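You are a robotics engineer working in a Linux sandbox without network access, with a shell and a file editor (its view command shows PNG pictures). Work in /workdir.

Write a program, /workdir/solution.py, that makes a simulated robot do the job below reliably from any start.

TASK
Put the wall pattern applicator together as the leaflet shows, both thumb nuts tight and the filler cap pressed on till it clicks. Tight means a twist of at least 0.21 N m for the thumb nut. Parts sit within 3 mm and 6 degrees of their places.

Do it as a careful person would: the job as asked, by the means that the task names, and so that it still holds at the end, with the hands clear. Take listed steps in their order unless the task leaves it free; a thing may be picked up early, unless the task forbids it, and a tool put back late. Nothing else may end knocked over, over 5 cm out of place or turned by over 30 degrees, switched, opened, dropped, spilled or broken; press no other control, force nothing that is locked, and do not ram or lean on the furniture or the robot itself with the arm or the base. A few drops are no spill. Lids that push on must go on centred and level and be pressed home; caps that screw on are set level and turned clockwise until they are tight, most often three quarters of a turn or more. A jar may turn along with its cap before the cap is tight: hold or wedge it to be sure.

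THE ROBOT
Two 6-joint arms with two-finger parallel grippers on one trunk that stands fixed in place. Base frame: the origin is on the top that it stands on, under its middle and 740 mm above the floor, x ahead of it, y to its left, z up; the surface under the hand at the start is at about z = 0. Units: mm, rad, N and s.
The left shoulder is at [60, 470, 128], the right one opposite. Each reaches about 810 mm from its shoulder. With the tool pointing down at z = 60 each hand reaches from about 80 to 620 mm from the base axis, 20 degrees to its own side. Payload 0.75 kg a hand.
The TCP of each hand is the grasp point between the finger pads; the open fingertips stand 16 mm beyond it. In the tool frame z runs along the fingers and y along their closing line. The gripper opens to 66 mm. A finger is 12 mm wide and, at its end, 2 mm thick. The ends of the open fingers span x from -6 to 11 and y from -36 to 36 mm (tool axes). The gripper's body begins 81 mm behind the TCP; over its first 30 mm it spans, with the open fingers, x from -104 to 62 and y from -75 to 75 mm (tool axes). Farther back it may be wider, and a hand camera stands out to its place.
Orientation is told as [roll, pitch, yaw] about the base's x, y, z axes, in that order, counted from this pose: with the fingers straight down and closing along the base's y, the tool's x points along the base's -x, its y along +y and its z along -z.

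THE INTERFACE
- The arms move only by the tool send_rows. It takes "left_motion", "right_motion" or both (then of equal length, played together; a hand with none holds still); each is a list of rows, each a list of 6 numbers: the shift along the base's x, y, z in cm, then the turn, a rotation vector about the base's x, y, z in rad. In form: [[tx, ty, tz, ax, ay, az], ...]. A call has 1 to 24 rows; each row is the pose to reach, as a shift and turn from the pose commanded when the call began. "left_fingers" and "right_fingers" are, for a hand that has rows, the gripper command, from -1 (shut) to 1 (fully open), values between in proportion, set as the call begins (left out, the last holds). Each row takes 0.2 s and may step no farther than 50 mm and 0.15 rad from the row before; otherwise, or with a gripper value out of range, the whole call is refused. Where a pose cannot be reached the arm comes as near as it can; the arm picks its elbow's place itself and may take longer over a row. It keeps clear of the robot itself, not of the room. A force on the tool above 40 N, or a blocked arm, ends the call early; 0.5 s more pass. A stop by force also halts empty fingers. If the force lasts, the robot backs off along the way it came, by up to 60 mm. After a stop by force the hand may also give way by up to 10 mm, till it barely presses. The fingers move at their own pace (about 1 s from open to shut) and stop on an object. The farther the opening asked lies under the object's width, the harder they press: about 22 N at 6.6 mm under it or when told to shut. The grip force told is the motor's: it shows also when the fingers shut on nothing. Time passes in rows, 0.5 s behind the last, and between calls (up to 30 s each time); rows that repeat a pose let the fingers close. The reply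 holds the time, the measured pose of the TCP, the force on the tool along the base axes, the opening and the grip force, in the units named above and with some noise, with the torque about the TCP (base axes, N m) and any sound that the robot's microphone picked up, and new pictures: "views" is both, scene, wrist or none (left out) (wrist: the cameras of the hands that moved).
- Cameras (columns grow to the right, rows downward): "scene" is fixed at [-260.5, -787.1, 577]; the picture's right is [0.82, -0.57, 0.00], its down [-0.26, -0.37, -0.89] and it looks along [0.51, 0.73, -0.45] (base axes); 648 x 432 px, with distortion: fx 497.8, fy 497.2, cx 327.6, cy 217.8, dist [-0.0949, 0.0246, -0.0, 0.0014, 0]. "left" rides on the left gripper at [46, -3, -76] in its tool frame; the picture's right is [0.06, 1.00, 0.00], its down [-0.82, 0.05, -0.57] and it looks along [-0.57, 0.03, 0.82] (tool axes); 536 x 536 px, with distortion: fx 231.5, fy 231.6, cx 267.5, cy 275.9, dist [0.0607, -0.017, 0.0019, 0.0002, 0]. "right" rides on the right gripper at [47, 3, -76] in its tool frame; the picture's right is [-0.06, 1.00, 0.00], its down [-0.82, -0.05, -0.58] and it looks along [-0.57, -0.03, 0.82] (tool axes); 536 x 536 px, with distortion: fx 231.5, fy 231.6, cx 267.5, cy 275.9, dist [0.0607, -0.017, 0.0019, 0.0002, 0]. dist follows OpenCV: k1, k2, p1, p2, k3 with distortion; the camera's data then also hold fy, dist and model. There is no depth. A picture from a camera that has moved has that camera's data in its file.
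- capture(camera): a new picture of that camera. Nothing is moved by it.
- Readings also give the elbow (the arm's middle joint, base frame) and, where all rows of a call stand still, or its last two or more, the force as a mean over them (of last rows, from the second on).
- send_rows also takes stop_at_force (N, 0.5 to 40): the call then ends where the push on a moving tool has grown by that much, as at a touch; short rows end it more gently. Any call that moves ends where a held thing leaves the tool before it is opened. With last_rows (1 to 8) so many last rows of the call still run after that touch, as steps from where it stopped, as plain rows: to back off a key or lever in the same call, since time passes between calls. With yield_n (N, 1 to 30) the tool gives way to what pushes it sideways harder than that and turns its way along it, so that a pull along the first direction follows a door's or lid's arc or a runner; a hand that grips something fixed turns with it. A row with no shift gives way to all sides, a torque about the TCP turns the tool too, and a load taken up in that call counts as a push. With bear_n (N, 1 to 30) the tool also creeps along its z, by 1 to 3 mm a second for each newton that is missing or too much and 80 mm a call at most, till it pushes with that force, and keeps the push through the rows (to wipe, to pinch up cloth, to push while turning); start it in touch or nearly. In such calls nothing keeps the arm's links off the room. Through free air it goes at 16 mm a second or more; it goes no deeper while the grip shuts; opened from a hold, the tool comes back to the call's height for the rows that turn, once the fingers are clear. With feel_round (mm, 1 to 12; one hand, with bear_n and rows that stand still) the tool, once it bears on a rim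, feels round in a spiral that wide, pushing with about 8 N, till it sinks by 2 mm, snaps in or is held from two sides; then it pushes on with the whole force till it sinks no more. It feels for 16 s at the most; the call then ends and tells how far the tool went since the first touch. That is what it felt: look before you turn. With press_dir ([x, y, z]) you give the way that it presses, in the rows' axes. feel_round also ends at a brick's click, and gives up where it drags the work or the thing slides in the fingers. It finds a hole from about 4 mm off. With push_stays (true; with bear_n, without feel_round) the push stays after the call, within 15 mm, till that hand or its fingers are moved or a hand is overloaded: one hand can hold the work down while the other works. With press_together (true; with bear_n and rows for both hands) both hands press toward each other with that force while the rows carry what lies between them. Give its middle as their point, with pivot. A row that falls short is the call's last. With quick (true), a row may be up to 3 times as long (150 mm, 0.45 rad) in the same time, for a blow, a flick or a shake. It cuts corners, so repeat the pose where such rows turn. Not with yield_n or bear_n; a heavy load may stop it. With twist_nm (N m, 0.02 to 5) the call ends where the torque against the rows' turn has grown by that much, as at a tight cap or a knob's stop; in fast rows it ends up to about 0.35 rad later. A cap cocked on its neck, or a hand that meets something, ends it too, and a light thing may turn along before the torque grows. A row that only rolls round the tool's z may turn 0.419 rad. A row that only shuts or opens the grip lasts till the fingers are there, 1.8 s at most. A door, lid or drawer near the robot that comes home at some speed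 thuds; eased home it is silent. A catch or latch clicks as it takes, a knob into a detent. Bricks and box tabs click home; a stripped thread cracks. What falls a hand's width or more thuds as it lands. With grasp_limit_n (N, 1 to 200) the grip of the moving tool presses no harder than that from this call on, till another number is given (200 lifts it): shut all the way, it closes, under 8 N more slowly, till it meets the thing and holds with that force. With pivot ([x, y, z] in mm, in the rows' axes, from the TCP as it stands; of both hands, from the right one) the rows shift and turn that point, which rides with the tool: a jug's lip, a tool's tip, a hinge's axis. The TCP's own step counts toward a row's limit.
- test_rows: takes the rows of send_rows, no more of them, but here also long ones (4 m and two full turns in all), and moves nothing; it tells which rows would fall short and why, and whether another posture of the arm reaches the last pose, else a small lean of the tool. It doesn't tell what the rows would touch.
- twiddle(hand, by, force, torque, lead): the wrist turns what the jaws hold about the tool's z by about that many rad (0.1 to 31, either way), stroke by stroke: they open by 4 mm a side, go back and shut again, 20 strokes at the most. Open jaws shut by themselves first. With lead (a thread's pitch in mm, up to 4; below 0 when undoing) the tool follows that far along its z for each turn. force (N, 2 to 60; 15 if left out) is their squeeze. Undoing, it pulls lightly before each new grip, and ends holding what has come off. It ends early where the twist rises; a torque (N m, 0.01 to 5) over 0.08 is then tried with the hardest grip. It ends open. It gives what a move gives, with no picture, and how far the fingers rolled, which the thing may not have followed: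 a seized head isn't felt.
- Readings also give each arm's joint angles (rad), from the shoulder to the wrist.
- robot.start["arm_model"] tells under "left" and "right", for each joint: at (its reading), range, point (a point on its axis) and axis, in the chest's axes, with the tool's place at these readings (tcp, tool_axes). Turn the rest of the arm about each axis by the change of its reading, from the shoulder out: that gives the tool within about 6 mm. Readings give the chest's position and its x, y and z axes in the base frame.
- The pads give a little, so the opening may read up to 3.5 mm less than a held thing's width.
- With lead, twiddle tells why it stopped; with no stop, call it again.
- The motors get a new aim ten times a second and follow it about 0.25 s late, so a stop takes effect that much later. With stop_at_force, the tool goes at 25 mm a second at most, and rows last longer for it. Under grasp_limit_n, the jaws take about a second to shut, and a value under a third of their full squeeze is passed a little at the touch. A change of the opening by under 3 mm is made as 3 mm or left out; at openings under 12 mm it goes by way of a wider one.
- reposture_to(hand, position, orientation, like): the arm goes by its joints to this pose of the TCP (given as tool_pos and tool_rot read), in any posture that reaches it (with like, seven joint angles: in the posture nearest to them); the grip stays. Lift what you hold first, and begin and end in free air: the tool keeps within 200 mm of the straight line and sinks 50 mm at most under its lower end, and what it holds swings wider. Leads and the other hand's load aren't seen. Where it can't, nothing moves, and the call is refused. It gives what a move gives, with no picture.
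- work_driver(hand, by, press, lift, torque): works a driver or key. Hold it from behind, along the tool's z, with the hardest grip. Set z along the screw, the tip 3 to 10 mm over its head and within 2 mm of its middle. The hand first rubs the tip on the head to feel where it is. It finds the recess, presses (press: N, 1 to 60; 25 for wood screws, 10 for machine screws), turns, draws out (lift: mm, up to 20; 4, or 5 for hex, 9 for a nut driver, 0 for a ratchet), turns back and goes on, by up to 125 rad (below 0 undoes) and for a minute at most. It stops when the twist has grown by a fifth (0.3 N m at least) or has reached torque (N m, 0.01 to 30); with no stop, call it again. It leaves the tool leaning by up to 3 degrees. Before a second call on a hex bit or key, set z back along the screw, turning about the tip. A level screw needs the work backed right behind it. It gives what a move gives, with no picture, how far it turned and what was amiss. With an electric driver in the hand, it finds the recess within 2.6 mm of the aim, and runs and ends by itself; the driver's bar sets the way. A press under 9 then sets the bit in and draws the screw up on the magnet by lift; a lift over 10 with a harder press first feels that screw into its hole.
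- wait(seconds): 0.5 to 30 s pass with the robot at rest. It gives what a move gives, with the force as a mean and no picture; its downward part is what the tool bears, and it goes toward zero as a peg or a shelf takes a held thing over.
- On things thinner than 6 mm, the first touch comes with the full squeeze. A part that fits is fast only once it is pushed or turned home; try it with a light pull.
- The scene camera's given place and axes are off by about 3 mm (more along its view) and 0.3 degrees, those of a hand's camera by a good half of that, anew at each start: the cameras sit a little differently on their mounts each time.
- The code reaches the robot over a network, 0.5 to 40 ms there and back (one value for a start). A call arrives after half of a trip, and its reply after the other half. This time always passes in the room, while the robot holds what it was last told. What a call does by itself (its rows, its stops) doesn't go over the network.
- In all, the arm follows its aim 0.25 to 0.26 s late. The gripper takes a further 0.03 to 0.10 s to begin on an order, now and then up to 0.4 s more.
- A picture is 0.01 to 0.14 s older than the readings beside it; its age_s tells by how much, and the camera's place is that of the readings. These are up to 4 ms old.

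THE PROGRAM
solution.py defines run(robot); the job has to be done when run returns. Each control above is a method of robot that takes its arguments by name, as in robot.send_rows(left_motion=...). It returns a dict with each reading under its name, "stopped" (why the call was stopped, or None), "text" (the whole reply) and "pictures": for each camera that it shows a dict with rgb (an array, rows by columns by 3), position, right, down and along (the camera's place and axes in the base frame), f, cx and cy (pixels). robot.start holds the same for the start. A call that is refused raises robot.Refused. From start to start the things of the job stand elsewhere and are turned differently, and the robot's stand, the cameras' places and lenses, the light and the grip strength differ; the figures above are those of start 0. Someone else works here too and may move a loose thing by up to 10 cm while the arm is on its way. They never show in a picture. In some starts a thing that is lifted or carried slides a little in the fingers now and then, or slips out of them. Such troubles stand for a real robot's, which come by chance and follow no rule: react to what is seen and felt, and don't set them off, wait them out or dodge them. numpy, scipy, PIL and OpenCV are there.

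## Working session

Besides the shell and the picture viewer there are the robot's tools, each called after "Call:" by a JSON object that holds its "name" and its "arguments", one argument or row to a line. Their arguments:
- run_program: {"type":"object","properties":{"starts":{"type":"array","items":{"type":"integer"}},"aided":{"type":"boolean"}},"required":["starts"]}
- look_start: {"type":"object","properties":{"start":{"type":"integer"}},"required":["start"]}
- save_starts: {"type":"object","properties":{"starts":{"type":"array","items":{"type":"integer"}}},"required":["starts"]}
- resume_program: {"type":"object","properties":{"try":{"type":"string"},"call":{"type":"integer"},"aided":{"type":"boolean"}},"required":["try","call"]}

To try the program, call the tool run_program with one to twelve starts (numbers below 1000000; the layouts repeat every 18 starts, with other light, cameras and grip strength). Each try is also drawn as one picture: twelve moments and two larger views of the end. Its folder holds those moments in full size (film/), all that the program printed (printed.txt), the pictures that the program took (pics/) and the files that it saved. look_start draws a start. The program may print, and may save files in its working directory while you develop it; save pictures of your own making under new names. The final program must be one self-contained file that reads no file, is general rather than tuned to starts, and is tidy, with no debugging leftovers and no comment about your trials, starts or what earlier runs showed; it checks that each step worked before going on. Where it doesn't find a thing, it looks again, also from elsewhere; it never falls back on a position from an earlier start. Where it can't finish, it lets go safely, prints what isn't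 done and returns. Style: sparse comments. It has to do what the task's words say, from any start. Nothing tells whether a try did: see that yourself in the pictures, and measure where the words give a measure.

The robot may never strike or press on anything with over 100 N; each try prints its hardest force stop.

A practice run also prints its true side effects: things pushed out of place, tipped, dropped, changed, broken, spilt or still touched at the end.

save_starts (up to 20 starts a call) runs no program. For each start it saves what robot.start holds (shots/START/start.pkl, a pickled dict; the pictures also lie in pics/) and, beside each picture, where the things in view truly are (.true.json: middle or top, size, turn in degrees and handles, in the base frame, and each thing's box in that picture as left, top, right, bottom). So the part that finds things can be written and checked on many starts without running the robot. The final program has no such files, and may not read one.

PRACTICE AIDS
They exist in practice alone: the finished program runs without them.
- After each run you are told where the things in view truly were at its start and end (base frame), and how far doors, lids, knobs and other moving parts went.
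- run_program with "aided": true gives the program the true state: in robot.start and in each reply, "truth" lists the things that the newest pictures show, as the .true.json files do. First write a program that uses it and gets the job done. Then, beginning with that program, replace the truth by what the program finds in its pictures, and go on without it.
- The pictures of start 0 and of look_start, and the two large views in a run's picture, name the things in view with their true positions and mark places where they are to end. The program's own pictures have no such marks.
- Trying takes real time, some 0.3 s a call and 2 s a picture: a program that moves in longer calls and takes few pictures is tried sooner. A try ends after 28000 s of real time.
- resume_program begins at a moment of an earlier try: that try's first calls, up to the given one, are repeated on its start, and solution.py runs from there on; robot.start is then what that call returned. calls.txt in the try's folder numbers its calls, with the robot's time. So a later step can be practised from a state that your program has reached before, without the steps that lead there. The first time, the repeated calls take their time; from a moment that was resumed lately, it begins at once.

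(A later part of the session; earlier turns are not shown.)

View /workdir/v/a.png

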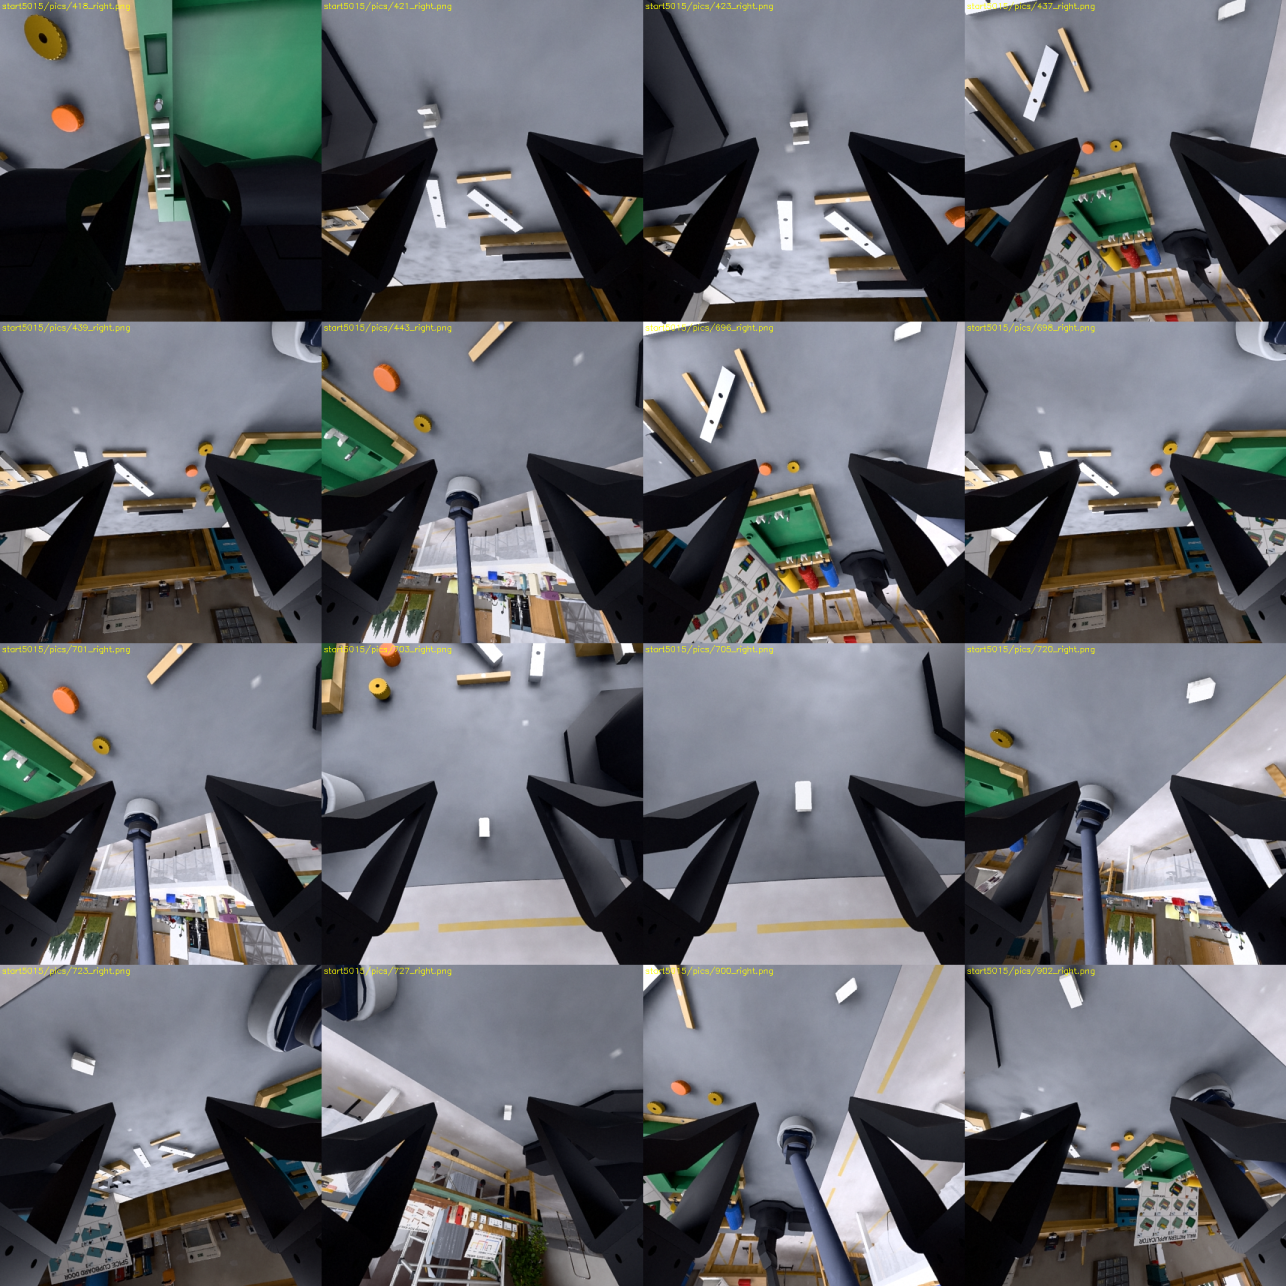

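```bash
cd /workdir && cp -r p p_v8 && cat p/6_find.py
```

```text
# ---------------------------------------------------------------- finding things

CELL = 3


class Overview:
    """The tints that some views show, as seen from straight above."""

    def __init__(self, views, centre=(360, 0), reach=(390, 640)):
        self.views, self.levels = views, {}
        spans = (np.arange(c - r, c + r, CELL) for c, r in zip(centre, reach))
        self.cells = np.stack(np.meshgrid(*spans, indexing="ij"), -1)

    def layer(self, tint, z):
        if z not in self.levels:
            grid = np.dstack([self.cells, np.full(self.cells.shape[:2], z)])
            total, weights = 0, 1e-9
            for view in self.views:
                pixels = view.pixels(grid)
                tints = view.tints_at(pixels)
                weight = view.sample(view.free, pixels) * (300 / norm(grid - view.eye, axis=-1)) ** 4
                weight *= 1 - 0.9 * tints[..., TINTS["green"]]
                total, weights = total + tints * weight[..., None], weights + weight
            self.levels[z] = (total / weights[..., None]).astype(np.float16)
        return self.levels[z][..., TINTS[tint]].astype(np.float32)

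    def covered(self, things, z, margin=0):
        """The cells where the things reach above the level z."""
        mask = np.zeros(self.cells.shape[:2], np.uint8)
        for shape, M in things:
            for corners in shape.bulks:
                corners = apply(M, corners)
                if corners[:, 2].max() > z:
                    cells = np.round((corners[:, :2] - self.cells[0, 0]) / CELL).astype(np.int32)
                    cv2.fillConvexPoly(mask, cv2.convexHull(cells[:, ::-1].copy()), 1)
        return cv2.dilate(mask, np.ones((2 * margin + 1,) * 2)) > 0

    def peaks(self, patch, lift, count, things):
        """Poses where the tint stands out in the patch's outline, off the things, with how well it does."""
        z = patch.level + lift
        layer, bare = self.layer(patch.tint, z), self.layer("bare", z)
        span = np.arange(-(patch.length // 2 // CELL) - 4, patch.length // 2 // CELL + 5) * CELL
        x, y = np.meshgrid(span, span, indexing="ij")
        yaws = np.arange(0, 180, 3) * DEG if patch.length > patch.width else [0]
        merits = []
        for a in yaws:
            along, across = x * math.cos(a) + y * math.sin(a), y * math.cos(a) - x * math.sin(a)
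            out = np.maximum(abs(along) - patch.length / 2, abs(across) - patch.width / 2)
            out = out if len(yaws) > 1 else np.hypot(x, y) - patch.width / 2
            inner, ring = out < -1, (out > 3) & (out < 10)
            merits.append(cv2.filter2D(layer, -1, inner / inner.sum() - ring / ring.sum())
                          * cv2.filter2D(0.5 + 0.5 * bare, -1, ring / ring.sum()))
        merit, yaw = np.max(merits, 0) * ~self.covered(things, lift + 9), np.argmax(merits, 0)
        tops = np.argwhere((merit >= cv2.dilate(merit, np.ones((9, 9)))) & (merit > 0.05))
        tops = sorted(map(tuple, tops), key=lambda top: -merit[top])[:count]
        return [(merit[top], shift(*self.cells[top], lift) @ turn(yaws[yaw[top]] * Z)) for top in tops]

    def clutter(self, things):
        """Whatever else stands on the table, as clouds of points."""
        clouds = []
        for z, top in (5, 8), (14, 18), (35, 38), (50, 60):
            mask = ((self.layer("bare", z) < 0.25) & ~self.covered(things, 0, 3 + z // 3)).astype(np.uint8)
            mask = cv2.morphologyEx(mask, cv2.MORPH_OPEN, np.ones((3, 3)))
            inside = cv2.erode(mask, np.ones((3, 3)))
            inside[::4, ::4] = 0
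            clouds += [(*cell, top) for cell in self.cells[mask > inside]]
        clouds, shapes = np.array(clouds, float).reshape(-1, 3), []
        for tile in np.unique(clouds[:, :2] // 150, axis=0):
            shapes.append(Shape(1))
            shapes[-1].cloud = clouds[(clouds[:, :2] // 150 == tile).all(1)]
        return shapes


def evidence(found):
    """How strongly a fit speaks for its pose; parts mostly stand upright."""
    return (found.score - 0.4) * math.sqrt(found.count) * (1.15 if found.pose[2, 2] > 0.95 else 1)


def nearest(shape, M, views, blinds):
    """The few views that show the shape best."""
    middle, outline = apply(M, shape.middle), apply(M, shape.cloud[::7])

    def worth(view):
        return (view.shows(outline) & ~hidden(blinds, view.eye, outline, 0)).mean() ** 3 / norm(view.eye - middle)

    return [view for view in sorted(views, key=worth)[-3:] if worth(view) > 1e-4]


def recognise(kind, guesses, views, blinds):
    """The guess that fits best in the nearest views, and how well; the views need not quite agree."""
    views = nearest(kind.shape, guesses[0], views, blinds)
    if not views:
        return 0, guesses[0]
    upright = [M for M in guesses if M[2, 2] > 0.95]
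    trials = [[fit(kind.shape, search(kind.shape, [M], [view], 3, 1)[0], [view], [2, 2, 0.3, 0.01, 0.01, 0.08],
                   (2, 1.5), blinds, shift(*apply(M, kind.shape.middle))) for view in views]
              for some in (upright, [M for M in guesses if M[2, 2] <= 0.95])
              for M in search(kind.shape, some, views, 15 if kind.long else 9, 1.5, 2, slack=2)]
    fits = max(trials, key=lambda fits: sum(map(evidence, fits)))
    return np.mean([found.score * found.count / (found.count + 5) for found in fits]), fits[-1].pose


def candidates(kind, count, overview, lifts, things, blinds):
    """Poses in which the overview may show things of that kind, each with its merit."""
    found = []
    for lift in lifts:
        for merit, M in overview.peaks(kind.patch, lift, 3 * count + 3, things):
            score, pose = recognise(kind, [M @ stance for stance in kind.stances], overview.views, blinds)
            found.append((score * min(1, 0.4 + 2 * merit) + 0.25 * merit - 0.05 * (lift not in kind.lifts), pose))
    return found


def tumbled(kind, M, centre):
    """Poses of a part turned every way about that point of it at M; a long one keeps about to that heading."""
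    if kind.long:
        angles = itertools.product((-3, 0, 3), range(-28, 29, 4), range(0, {BAR: 180, WIPER: 360}.get(kind, 1), 20))
        turns = [turn(a * DEG * Z) @ turn(b * DEG * Y) @ turn(c * DEG * X) @ kind.lengthwise for a, b, c in angles]
    else:
        turns = map(turn, Rotation.random(500 if kind.twins is ROUND else 1200, 1).as_rotvec())
    return [M @ R @ shift(*-centre) for R in turns]


def tinted(kind, M, views, blinds):
    """How much of what shows of a part at this pose has its tint."""
    points = apply(M, 0.25 * kind.shape.middle + 0.75 * kind.shape.cloud[::3])
    shown = [points[view.shows(points) & ~hidden(blinds, view.eye, points, 0)] for view in views]
    tints = np.concatenate([view.tints_at(view.pixels(some)) for view, some in zip(views, shown)])
    return tints[:, TINTS[kind.patch.tint]].sum() / (len(tints) + 1)


def askew(kind, places, views, blinds):
    """Poses, each with its merit, in which the views may show a part lying anyhow at one of the places."""
    shape, found = kind.shape, []
    for M, centre in places:
        if near := [view for view in nearest(shape, M, views, blinds) if norm(view.eye - M[:3, 3]) < 340]:
            guesses = tumbled(kind, shift(z=0.7 * kind.patch.level) @ M, centre)
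            best = max((fit(shape, guess, near, [4, 4, 4, 0.2, 0.2, 0.2], (5, 3, 2, 1.5), blinds)
                        for guess in search(shape, guesses, near, 12, 1.5, 6, slack=1)), key=evidence)
            tint = 1 if kind is WIPER else min(1, 0.3 + 1.4 * tinted(kind, best.pose, near, blinds))
            found.append((0.18 + tint * best.score * best.count / (best.count + 15), best.pose))
    return found


def measure(part, views, blinds):
    """The part's pose from close by, whichever way it lies."""
    kind, shape, middle, foot = part.kind, part.shape, part.middle, part.foot
    swings = (-0.03, 0, 0.03) if kind.long else (-0.12, 0, 0.12)
    near = [shift(*middle + z * Z) @ turn(a * Z) @ shift(*-middle) @ part.pose for a in swings for z in range(-8, 9, 4)]
    far = [shift(z=z) @ foot @ stance for stance in kind.stances for z in (-3, 3, -foot[2, 3])[:2 + (foot[2, 3] > 6)]]

    def fitted(M, tilts=(0.005, 0.005), reaches=(4, 3, 2, 1.5)):
        return fit(shape, M, views, [4, 4, 4, *tilts, 0.2], reaches, blinds, placed(foot, apply(M, shape.middle)))

    def explained(found):
        sunk = min(0, apply(found.pose, shape.cloud)[:, 2].min())
        return ((found.score - (0.15 if kind is NUT else 0.4)) * found.count - sunk ** 2 / 8
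                + 2 * found.pose[:3, 2] @ part.pose[:3, 2])

    guesses = search(shape, near, views, 14, 1) + search(shape, far, views, 14, 1, 4)
    best = max(map(fitted, guesses), key=evidence)
    pivot = placed(foot, apply(best.pose, shape.middle))
    roll = 0.005 if kind is BAR and np.abs(best.pose[2, 1:3]).min() < 0.2 else 0.2
    tips = [0 * X, roll * X, -roll * X, *(s * (0.05 if kind.long else 0.2) * Y for s in (-1, 1))]
    tipped = [pivot @ turn(tip) @ inv(pivot) @ best.pose for tip in tips]
    perched = foot[2, 3] > 30 and not kind.long
    if perched:
        tipped += guesses[:2]
        for z in -6, 0, 6:
            tipped += search(shape, tumbled(kind, shift(z=z) @ pivot, shape.middle), views, 10, 1, 6, slack=1)
    if best.score < 0.6 and not kind.long:
        anyhow = [shift(*middle[:2], 1) @ kind.grounded(M) for M in tumbled(kind, foot, shape.middle)]
        tipped += search(shape, anyhow, views, 14, 1.5, 12)
    tipped = max((fitted(M, (roll, 0.2), (7, 5, 3, 2, 1.5)) for M in tipped), key=explained if perched else evidence)
    if (explained(tipped) > 1.1 * explained(best) if perched
            else evidence(tipped) > (1.5 if kind is WIPER else 1.12) * evidence(best) + 0.5 * (not kind.long)):
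        best = tipped

    # end for end, a small part has much the same outline; the edges within it decide
    ends = [best.pose @ shift(z=2 * shape.middle[2] + z) @ turn(math.pi * X) for z in (0, 6, -6) if not kind.long]
    ends = [found for found in (fitted(M, (0.02, 0.02)) for M in ends) if found.score > 0.45]
    return max([best, *ends], key=explained)
```

```bash
cd /workdir && sed -n 1,260p p/7_job.py
```

```text
# ---------------------------------------------------------------- the job

STEPS = [*((BLOCK, shift(x, s * RAIL, 44)) for s in (1, -1) for x in (52, 0, -52)),
         (SPONGE, shift(0, 0, 60.5)), (PATTERN, shift(-52, 0, 60.5)), (SCOOP, shift(52, 0, 60.5)),
         (WIPER, shift(SLOT, 0, 40.5)),
         *((BAR, shift(0, s * RAIL, 70)) for s in (1, -1)),
         *((NUT, shift(STUD, s * RAIL, 80)) for s in (1, -1)),
         (CAP, shift(*NECK, TOP))]
SURVEY = [(-15, 260, 0), (35, 200, 0), (85, 240, 0), (88, 410, 0), (60, 400, 0), (52, 480, 25), (30, 480, 25),
          (25, 400, 0), (5, 440, 25)]
FRAME_VIEWS = [(330, 10, 0, 0), (250, 15, -18, -50), (240, 0, 10, -100), (260, 35, 0, -20),
               (250, 15, 18, 50), (240, 0, -10, 100), (240, 20, 0, 150)]
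SEARCH_VIEWS = [(320, 0, 0, 0), (280, 10, -15, -70), (280, 10, 15, 70),
                (270, 20, 0, 20), (250, 0, -20, -120), (250, 0, 20, 120)]
SIDE_VIEWS = [(280, 25, 35, 45), (280, 40, 25, 60), (320, 30, 30, 45), (360, 30, 25, 45)]
Move = namedtuple("Move", "cost arm hold end")


def rest_pose(arm):
    return around_shoulder(arm, -25, 210, 300)


def misfits(kind):
    """Poses, in its seat's axes, of a wiper that is off lengthwise: one end lies on the frame, the other hangs."""
    ways = [(off, 4.3) for off in (1, 4.5, 8)] + list(itertools.product((11, 16), (5, 9, 13)))
    return [shift(0, s * RAIL, kind.entry) @ turn(s * pitch * DEG * X) @ shift(y=s * (off - RAIL))
            for s in (-1, 1) for off, pitch in ways if kind is WIPER]


class Job:
    def __init__(self, robot):
        self.arms = [Arm(robot, side) for side in SIDE]
        self.parts = [Part(kind) for kind, _ in STEPS] + [Part(STAND)]
        self.frame, self.clutter, self.goal = None, [], (None, None)
        self.decoys = {}  # for each tint, where other things have it
        self.letdowns = []  # where a kind of part seemed to be and was not
        self.snags = []  # the arms' goals when something went wrong
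        self.daring = 0  # by how many mm the hand may now come closer to other things

    def known(self, *but):
        return [part for part in self.parts if part.known and part not in but]

    def holder(self, part):
        """The thing that the part may stand in."""
        return self.parts[-1] if part.kind is WIPER else None

    def work(self, *but):
        parts = [(part.shape, part.pose) for part in self.known(*but)]
        return [(FRAME, self.frame), (SURROUNDINGS, self.frame), *parts]

    def things(self, *but):
        return ROBOT + self.work(*but) + [(shape, np.eye(4)) for shape in self.clutter]

    def blinds(self, *but):
        """The solids that may hide something: the frame and the known parts, but for those named."""
        things = [(part.shape, part.pose) for part in self.known(*but)] + [(FRAME, self.frame)] * (FRAME not in but)
        return [solid for shape, M in things for solid in moved(shape.solids, M)]

    # ---- getting to know the place

    def survey(self, arm):
        views = []
        for azimuth, radius, tilt in SURVEY:
            arm.swing(arm.solve(around_shoulder(arm, azimuth, radius, 300, tilt)), opening=66)
            views.append(arm.look())
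        arm.swing(arm.solve(rest_pose(arm)))
        return views

    def prepare(self):
        for arm in self.arms:
            for radius in 350, 420, 280:
                if arm.q[2] < 0.9:
                    arm.reposture(arm.solve(around_shoulder(arm, arm.q[0] / DEG, radius, 280)))
            arm.swing(arm.solve(rest_pose(arm)), opening=66)
        survey, closer = [], []
        for arm in self.arms:
            survey += self.survey(arm)
            find_mount(arm, survey[-len(SURVEY):])
        for view in survey:
            view.update()
        rough = frame_outline(survey)
        if rough is None:
            raise Trouble("the frame is not to be seen")
        guesses = [rough @ turn(k * math.pi / 2 * Z) @ shift(-26) for k in range(4)]
        for arm in self.arms:
            for distance, tilt, lean, spin in FRAME_VIEWS:
                q = viewpoint(arm, rough[:3, 3] + TOP * Z, distance, tilt, lean, spin)
                if q is not None:
                    arm.swing(q)
                    closer.append(arm.look())
                    seen = sight_frame(closer[-1], guesses, len(arm.sightings) < 3)
                    if seen is not None:
                        self.frame = calibrate(self.arms, seen if self.frame is None else self.frame)
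                        guesses = [self.frame]
            arm.swing(arm.solve(rest_pose(arm)))
            arm.parked = True
            if len(arm.sightings) < 3:
                raise Trouble("the frame is not recognised")
        for view in survey:
            view.update()
            if view.shows(apply(self.frame, FRAME.points)).mean() > 0.5:
                sight_frame(view, guesses, False)
        self.frame = calibrate(self.arms, self.frame)
        for view in survey + closer:
            view.update()
        self.take_stock(Overview(survey + closer))

    def take_stock(self, overview):
        for kind in SPONGE, PATTERN, SCOOP, STAND, WIPER, BAR, CAP, NUT, BLOCK:
            parts = [part for part in self.parts if part.kind is kind]
            self.assign(parts, self.proposals(parts, overview, kind.lifts), 0.62)
        self.clutter = overview.clutter(self.things())
        elsewhere = ~overview.covered([(part.shape, part.pose) for part in self.known()], 0, 3)
        self.decoys = {tint: overview.cells[(overview.layer(tint, 14) > 0.4) & elsewhere] for tint in TINTS}

    def proposals(self, parts, overview, lifts, berths=()):
        """Poses, each with its merit, in which the overview may show these parts of one kind."""
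        kind, stand = parts[0].kind, self.holder(parts[0])
        blinds = self.blinds(*(part for part in self.parts if not part.seated))
        found = candidates(kind, len(parts), overview, lifts, self.things(), blinds)
        if kind is STAND:
            full = candidates(FULL_STAND, 1, overview, lifts, self.things(), blinds)
            found += [(merit + 0.25, pose) for merit, pose in full]
        if stand and stand.known and (parts[0].last is None or apart(parts[0].last, stand.pose)[0] < 150):
            berths = [*berths, stand.pose @ shift(z=5.5) @ kind.rests[0]]
            blinds += moved(stand.shape.solids, stand.pose)
        berthed = [recognise(kind, [M], overview.views, blinds) for M in berths]
        return found + [(score + 0.15, pose) for score, pose in berthed]

    def assign(self, missing, found, least):
        """Gives the missing parts the likeliest poses that no known part explains."""
        for merit, pose in sorted(found, key=lambda pair: -pair[0]):
            if missing and merit > least:
                part = missing[0]
                if not any(map(Part(part.kind, pose).meets, self.known(self.holder(part)))):
                    part.pose, part.known, missing = pose, True, missing[1:]
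                    part.last = pose if part.last is None else part.last
                    trace_log("found", part.kind.name, merit, part.middle, pose[2, :3], truth_near(part.middle))
                    for shape in self.clutter:
                        shape.cloud = shape.cloud[norm(shape.cloud - part.middle, axis=1) > part.shape.radius + 12]

    def spot(self, part, overview, least):
        """Picks out a lost part, in a pose in which it could lie and where nothing like it was before."""
        kind, work, stand = part.kind, self.work(), self.holder(part)
        seats = [self.frame @ seat @ M for other, seat in STEPS for M in (np.eye(4), *misfits(kind))
                 if other is kind and part.last is not None and apart(self.frame @ seat, part.last)[0] < 100]

        def rated(merit, pose, sunk=8):
            trial = Part(kind, pose)
            borne = (trial.could_rest(self.work(stand) if pose[2, 2] > 0.95 else work, sunk)
                     or any(apart(seat, pose)[0] < 8 for seat in seats))
            spine = apply(trial.foot, np.outer(np.linspace(-0.4, 0.4, 7), kind.long * kind.patch.length * X))
            decoy = np.mean([(norm(self.decoys[kind.patch.tint] - point[:2], axis=1) < 8).any() for point in spine])
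            letdowns = sum(other is kind and apart(M, pose)[0] < 20 for other, M in self.letdowns)
            far = 0 if part.last is None else np.clip(norm((part.last - pose)[:2, 3]) / 700 - 0.1, 0, 1)
            return merit - 0.35 * (not borne) - 0.2 * decoy - 0.1 * letdowns - 0.28 * far, pose

        found = [rated(*pair) for pair in self.proposals([part], overview, {*kind.lifts, 10, 24, 45, 60, 80}, seats)]
        self.assign([part], found, 0.82)
        if not part.known:
            above = overview if kind.long else Overview(overview.views, apply(self.frame, 26 * X)[:2], (160, 160))
            earlier = [Part(kind, M) for other, M in self.letdowns[-3:] if other is kind]
            places = [placed(trial.foot @ turn(a * DEG * Z), trial.middle - 0.7 * kind.patch.level * Z)
                      for trial in earlier for a in ((0, -9, 9) if kind.long else (0,))]
            if kind is NUT:  # between the rollers its tint does not stand out
                places += [self.frame @ shift(x, y, 76) for x in (-26, 26) for y in range(-80, 81, 20)]
            places = [(M, kind.shape.middle) for M in places]
            for patch, centre in kind.cues:
                peaks = [peak for lift in range(0, 91, 9) for peak in above.peaks(patch, lift, 6, self.things())]
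                places += [(M, centre) for _, M in sorted(peaks, key=lambda peak: -peak[0])
                           if kind.long or Part(kind, M).could_rest(work)][:14]
            found += [rated(merit, pose, 8 if kind.long else 3.5)
                      for merit, pose in askew(kind, places, overview.views, self.blinds()) if merit > 0.68]
            self.assign([part], found, least)

    def seek(self, part):
        """Looks for a part round where it last was, then all over the table."""
        views = []
        if part.last is not None:
            point = part.last[:3, 3] * [1, 1, 0]
            arm = min(self.arms, key=lambda arm: norm(point - shoulder(arm.side)))
            for angles in np.roll(SEARCH_VIEWS, 3 * (len(self.snags) // 2), 0):
                q = viewpoint(arm, point, *angles)
                if len(views) < 3 and q is not None and room(arm.tool(q), 66, self.things()) > 20:
                    with suppress(Trouble):
                        self.travel(arm, arm.tool(q), opening=66)
                        views.append(arm.look())
            if views:
                self.spot(part, Overview(views, point[:2], (240, 240)), 0.68)
        if not part.known:
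            for arm in self.arms:
                self.park(arm)
            views += [view for arm in self.arms for view in self.survey(arm)]
            self.spot(part, Overview(views), 0.55 - 0.03 * self.daring)
        if not part.known:
            raise Trouble("it is nowhere to be seen")

    # ---- moving about

    def aloft(self, arm, tool, height):
        """Poses within reach above this one, with hand and load at that height; the nearest first."""
        points = [*finger_corners(arm.width), PALM_CORNERS]
        if arm.load:
            points.append(apply(arm.held, arm.load.shape.cloud))
        M = shift(z=max(0, height - apply(tool, np.concatenate(points))[:, 2].min())) @ tool
        azimuth = heading(arm, tool[:3, 3])
        shifts = [shift(*turn((azimuth + a * DEG) * Z)[:3, 0] * back) for back in (10, 20, 35, 60, 90, 130)
                  for a in (180, 0, 120, -120)]
        return itertools.islice((S @ M for S in (np.eye(4), *shifts) if arm.reaches(S @ M, 0.05)), 8)

    def gap(self, arm, tool, things):
        """How far the hand and its load stay from the things, up to 15 mm."""
        least = min(15, room(tool, arm.width, things))
        if arm.load:
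            points = apply(tool @ arm.held, arm.load.shape.cloud[::5])
            least = min(least, *(clearance(shape.solids, apply(inv(M), points))
                                 for shape, M in things if shape is not GUARD))
        return least

    def route(self, arm, goal):
        """Joint vectors that lead straight to a near goal, or else up, across and down to it."""
        things = self.things(arm.load) + [(OTHER_HAND, other.tool()) for other in self.arms if other is not arm]
        start, dice = arm.tool(), np.random.default_rng(len(self.snags))

        def clear(path, *ends):
            least = min(self.gap(arm, M, things) for M in ends)
            return all(self.gap(arm, arm.tool(q), things) > min(least, 0.7 * least) - 0.5 - self.daring for q in path)

        def straight(a, b):
            try:
                path = arm.straight(a, b)
            except Trouble:
                return None
            return path if clear(arm.straight(a, b, 12), a, b) else None

        distance, angle = apart(start, goal)
        if distance < 110 and angle < 0.6 and not arm.load and (direct := straight(start, goal)):
            return direct
        for height in 108, 150, 210, 280:
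            rise = next((path for up in self.aloft(arm, start, height) if (path := straight(start, up))), None)
            over = next((over for over in self.aloft(arm, goal, height) if straight(over, goal)), None)
            if rise is None or over is None:
                continue
            first, last = rise[-1], arm.solve(over, 0.07)
            vias = first + dice.random((40, 6)) * (last - first)
            vias[:, :3] += dice.normal([0, -0.2, 0.1], 0.2, (40, 3))
            vias = sorted((via for via in vias.clip(LOW, HIGH) if ordinary(arm.side, via)),
                          key=lambda via: norm(via - first) + norm(via - last))
            for via in None, *vias:
                across = arm.arc(first, last) if via is None else arm.arc(first, via)[:-2] + arm.arc(via, last)
                lowest = min(arm.tool(q)[2, 3] for q in across)
                if lowest > min(arm.tool(first)[2, 3], over[2, 3]) - 20 and clear(across, arm.tool(first), over):
                    return rise[:-2] + across[:-1] + arm.straight(over, goal)
        raise Trouble("there is no clear way")

    def park(self, arm):
        if not arm.parked:
            arm.follow(self.route(arm, rest_pose(arm)))
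```

```bash
cd /workdir && sed -n 260,421p p/7_job.py
```

```text
            arm.follow(self.route(arm, rest_pose(arm)))
            arm.parked = True

    def travel(self, arm, goal, **options):
        for other in self.arms:
            if other is not arm and not other.load:
                self.park(other)
        path = self.route(arm, goal)
        arm.parked = False
        arm.follow(path, **options)

    # ---- planning

    def effort(self, arm, tool):
        """The arm's strain at this pose, and more where something like it went wrong before."""
        cost = strain(arm, tool)
        near = [M for other, M in self.snags if other is arm and cost is not None and apart(tool, M)[0] < 40]
        return cost and cost + sum(1.0 * (apart(tool, M)[1] < 0.15) + 0.6 * (abs(tool[:3, 1] @ M[:3, 1]) > 0.95)
                                   for M in near)

    def moves(self, choice, ends):
        """Every way of either arm to use one of these holds at one of these poses, easiest first."""
        tools = [(hold, end, end @ hold.pose) for hold in choice for end in ends]
        found = [Move(cost + hold.cost, arm, hold, end) for hold, end, tool in tools if workable(tool)
                 for arm in self.arms if (cost := self.effort(arm, tool)) is not None]
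        return sorted(found, key=lambda move: move.cost)

    def roomy(self, part, move, seated=False):
        tool, things = move.end @ move.hold.pose, self.things(part)
        if seated:
            return passable(shift(z=part.kind.loose) @ tool, move.hold.width + 3, things, 0, 0.5)
        return passable(tool, move.hold.width + 8, things, table_under(part, move.end), 1 - self.daring)

    def takes(self, part):
        """The moves that could pick the part up; an arm that is already there keeps its way."""
        found = []
        for move in self.moves(part.kind.holds, [part.pose]):
            distance, angle = apart(move.arm.tool(), part.pose @ move.hold.pose)
            found.append(move._replace(cost=move.cost + min(0.5, distance / 1000 + angle)))
        return sorted(found, key=lambda move: move.cost)

    def straight_in(self, part, takes, puts, limit):
        """The easiest move that both picks the part up and seats it, or None."""
        take = {(move.arm, id(move.hold)): move for move in takes}
        pairs = [(take[put.arm, id(put.hold)], put) for put in puts if (put.arm, id(put.hold)) in take]
        blocked = set()
        for first, put in sorted(pairs, key=lambda pair: pair[0].cost + pair[1].cost):
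            if first.cost + put.cost - put.hold.cost < limit and id(put.hold) not in blocked:
                if not self.roomy(part, first):
                    blocked.add(id(put.hold))
                elif self.roomy(part, put, True):
                    return put
        return None

    def some(self, part, moves, count, seated=False):
        return list(itertools.islice((move for move in moves if self.roomy(part, move, seated)), count))

    def places(self, part, rest):
        """Places and turns for the part, lying so, on free table well within both arms' reach."""
        doubtful = [(kind.shape, M) for kind, M in self.letdowns]
        cloud = np.concatenate([apply(M, shape.cloud) for shape, M in self.things(part) + doubtful])
        taken, outline = KDTree(cloud[cloud[:, 2] < 120, :2]), apply(rest, part.shape.cloud[::3])
        grid, spots, found = itertools.product(range(80, 460, 20), range(-340, 341, 20)), [], []
        for spot in sorted(grid, key=lambda spot: math.dist(spot, (190, 0))):
            if len(spots) < 16 and math.hypot(*spot) > 145 and all(math.dist(spot, other) > 35 for other in spots):
                turned = (shift(*spot) @ turn(yaw * DEG * Z) for yaw in range(0, 360, 30))
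                free = [M for M in turned if taken.query(apply(M, outline)[:, :2])[0].min() > 20]
                spots += [spot] * bool(free)
                found += free
        return found

    def relay(self, part, takes, puts):
        """The move to a free place from which the part is easier to seat, turning it upright on the way."""
        def usable(hold, M):
            tool = M @ hold.pose
            return workable(tool) and room(tool, hold.width + 8, [], table_under(part, M)) > 1

        def landed(move):
            return min((landing @ twin for twin in part.kind.twins), key=lambda M: round((M @ move.hold.pose)[2, 2], 3))

        for rest, landing in part.kind.landings:
            level = rest[2, 2]
            if level < part.pose[2, 2] - 0.5:
                break
            firsts = self.some(part, (move for move in takes if usable(move.hold, landed(move))), 10)
            if not firsts:
                continue
            firsts = [move._replace(end=landed(move)) for move in firsts]
            seconds = [move._replace(end=rest) for move in self.some(part, puts, 6, True)] if level > 0.5 else [
                Move(hold.cost, arm, hold, rest) for hold in part.kind.holds if usable(hold, rest)
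                and any(usable(hold, M) for other, M in part.kind.landings if other[2, 2] > level + 0.5)
                for arm in self.arms][:12]
            options = []
            for place in self.places(part, rest):
                both = [[move._replace(cost=move.cost + cost, end=place @ move.end) for move in moves
                         if (cost := self.effort(move.arm, place @ move.end @ move.hold.pose)) is not None]
                        for moves in (firsts, seconds)]
                if all(both):
                    options.append([min(moves, key=lambda move: move.cost) for moves in both])
            for pair in sorted(options, key=lambda pair: pair[0].cost + pair[1].cost):
                if all(self.roomy(part, move) and room(move.end @ move.hold.pose, 66, ROBOT, -np.inf) > 25
                       for move in pair):
                    return pair[0]
        return None

    def meeting(self, part, takes, puts):
        """The moves of the two arms that pass the wiper from one to the other."""
        takes, puts, options = self.some(part, takes, 8), self.some(part, puts, None, True), []
        pairs = [(take.cost + put.cost - min(gap, 45) / 15, take, put) for take in takes for put in puts
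                 if take.arm is not put.arm
                 and (gap := room(take.hold.pose, 66, [(OTHER_HAND, put.hold.pose)], -np.inf)) > 20]
        for x, y, yaw, roll in itertools.product((220, 300), (-100, 0, 100), range(0, 360, 20), (-45, 45)):
            pose, known = shift(x, y, 190) @ turn(yaw * DEG * Z) @ turn(roll * DEG * Y), {}
            for cost, *pair in pairs:
                for move in pair:
                    if id(move) not in known:
                        known[id(move)] = self.effort(move.arm, pose @ move.hold.pose)
                costs = [known[id(move)] for move in pair]
                if None not in costs:
                    options.append((cost + sum(costs) + 2 * max(costs), pose, *pair))
        for _, pose, take, put in sorted(options, key=lambda option: option[0]):
            if all(room(pose @ move.hold.pose @ shift(z=-back), 66, self.things(part)) > 30
                   for move in (take, put) for back in (0, 90)):
                return take._replace(end=pose), put
        return None, None

    def snatch(self, part):
        """The move that takes the wiper anyhow to free table and sets it down askew, to fall flat."""
        rests = [shift(z=4) @ part.kind.grounded(turn(roll * X) @ inv(part.foot) @ part.pose) for roll in (-0.4, 0.4)]
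        ends = [M @ rest for M in self.places(part, rests[0]) for rest in rests if abs(rest[2, 2]) < 0.97]
        for take in self.some(part, self.moves(part.crosswise(), [part.pose]), 4):
            for move in self.some(part, (move for move in self.moves([take.hold], ends) if move.arm is take.arm), 1):
                return move
        return None

    def plan(self, part, puts, relays):
        """The next move with the part, and the move that seats it if that can follow without setting it down."""
        leaning = part.kind is WIPER and abs(part.pose[2, 2]) > 0.33 and part.pose[2, 2] < 0.8
        if leaning and relays < 2 and (move := self.snatch(part)):
            return move, None
        takes = self.takes(part)
        easy = [move for move in takes if relays or move.cost - move.hold.cost < 3]
        move = put = self.straight_in(part, easy, puts, 5.5)
        if move is None and part.kind is not WIPER and relays < 5:
            move = self.relay(part, takes, puts)
        if move is None:
            move = put = self.straight_in(part, takes, puts, 12)
        if move is None and part.kind is WIPER:
            move, put = self.meeting(part, takes, puts)
            move = move or self.snatch(part)
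        return move, put

    def overlook(self, part):
        """An arm and a pose of its tool from which to have a closer look at the part."""
        tools = [(arm, placed(outward(heading(arm, part.middle), tilt * DEG), part.middle + 15 * Z))
                 for arm in self.arms for tilt in (-30, 0, 25, 50)]
        tools = [(cost + 3 * (room(tool, 66, ROBOT, -np.inf) < 5), arm, tool) for arm, tool in tools
                 if (cost := self.effort(arm, tool)) is not None]
        if not tools:
            self.doubt(part)
            raise Trouble("it is out of reach")
        return min(tools, key=lambda option: option[0])[1:]
```

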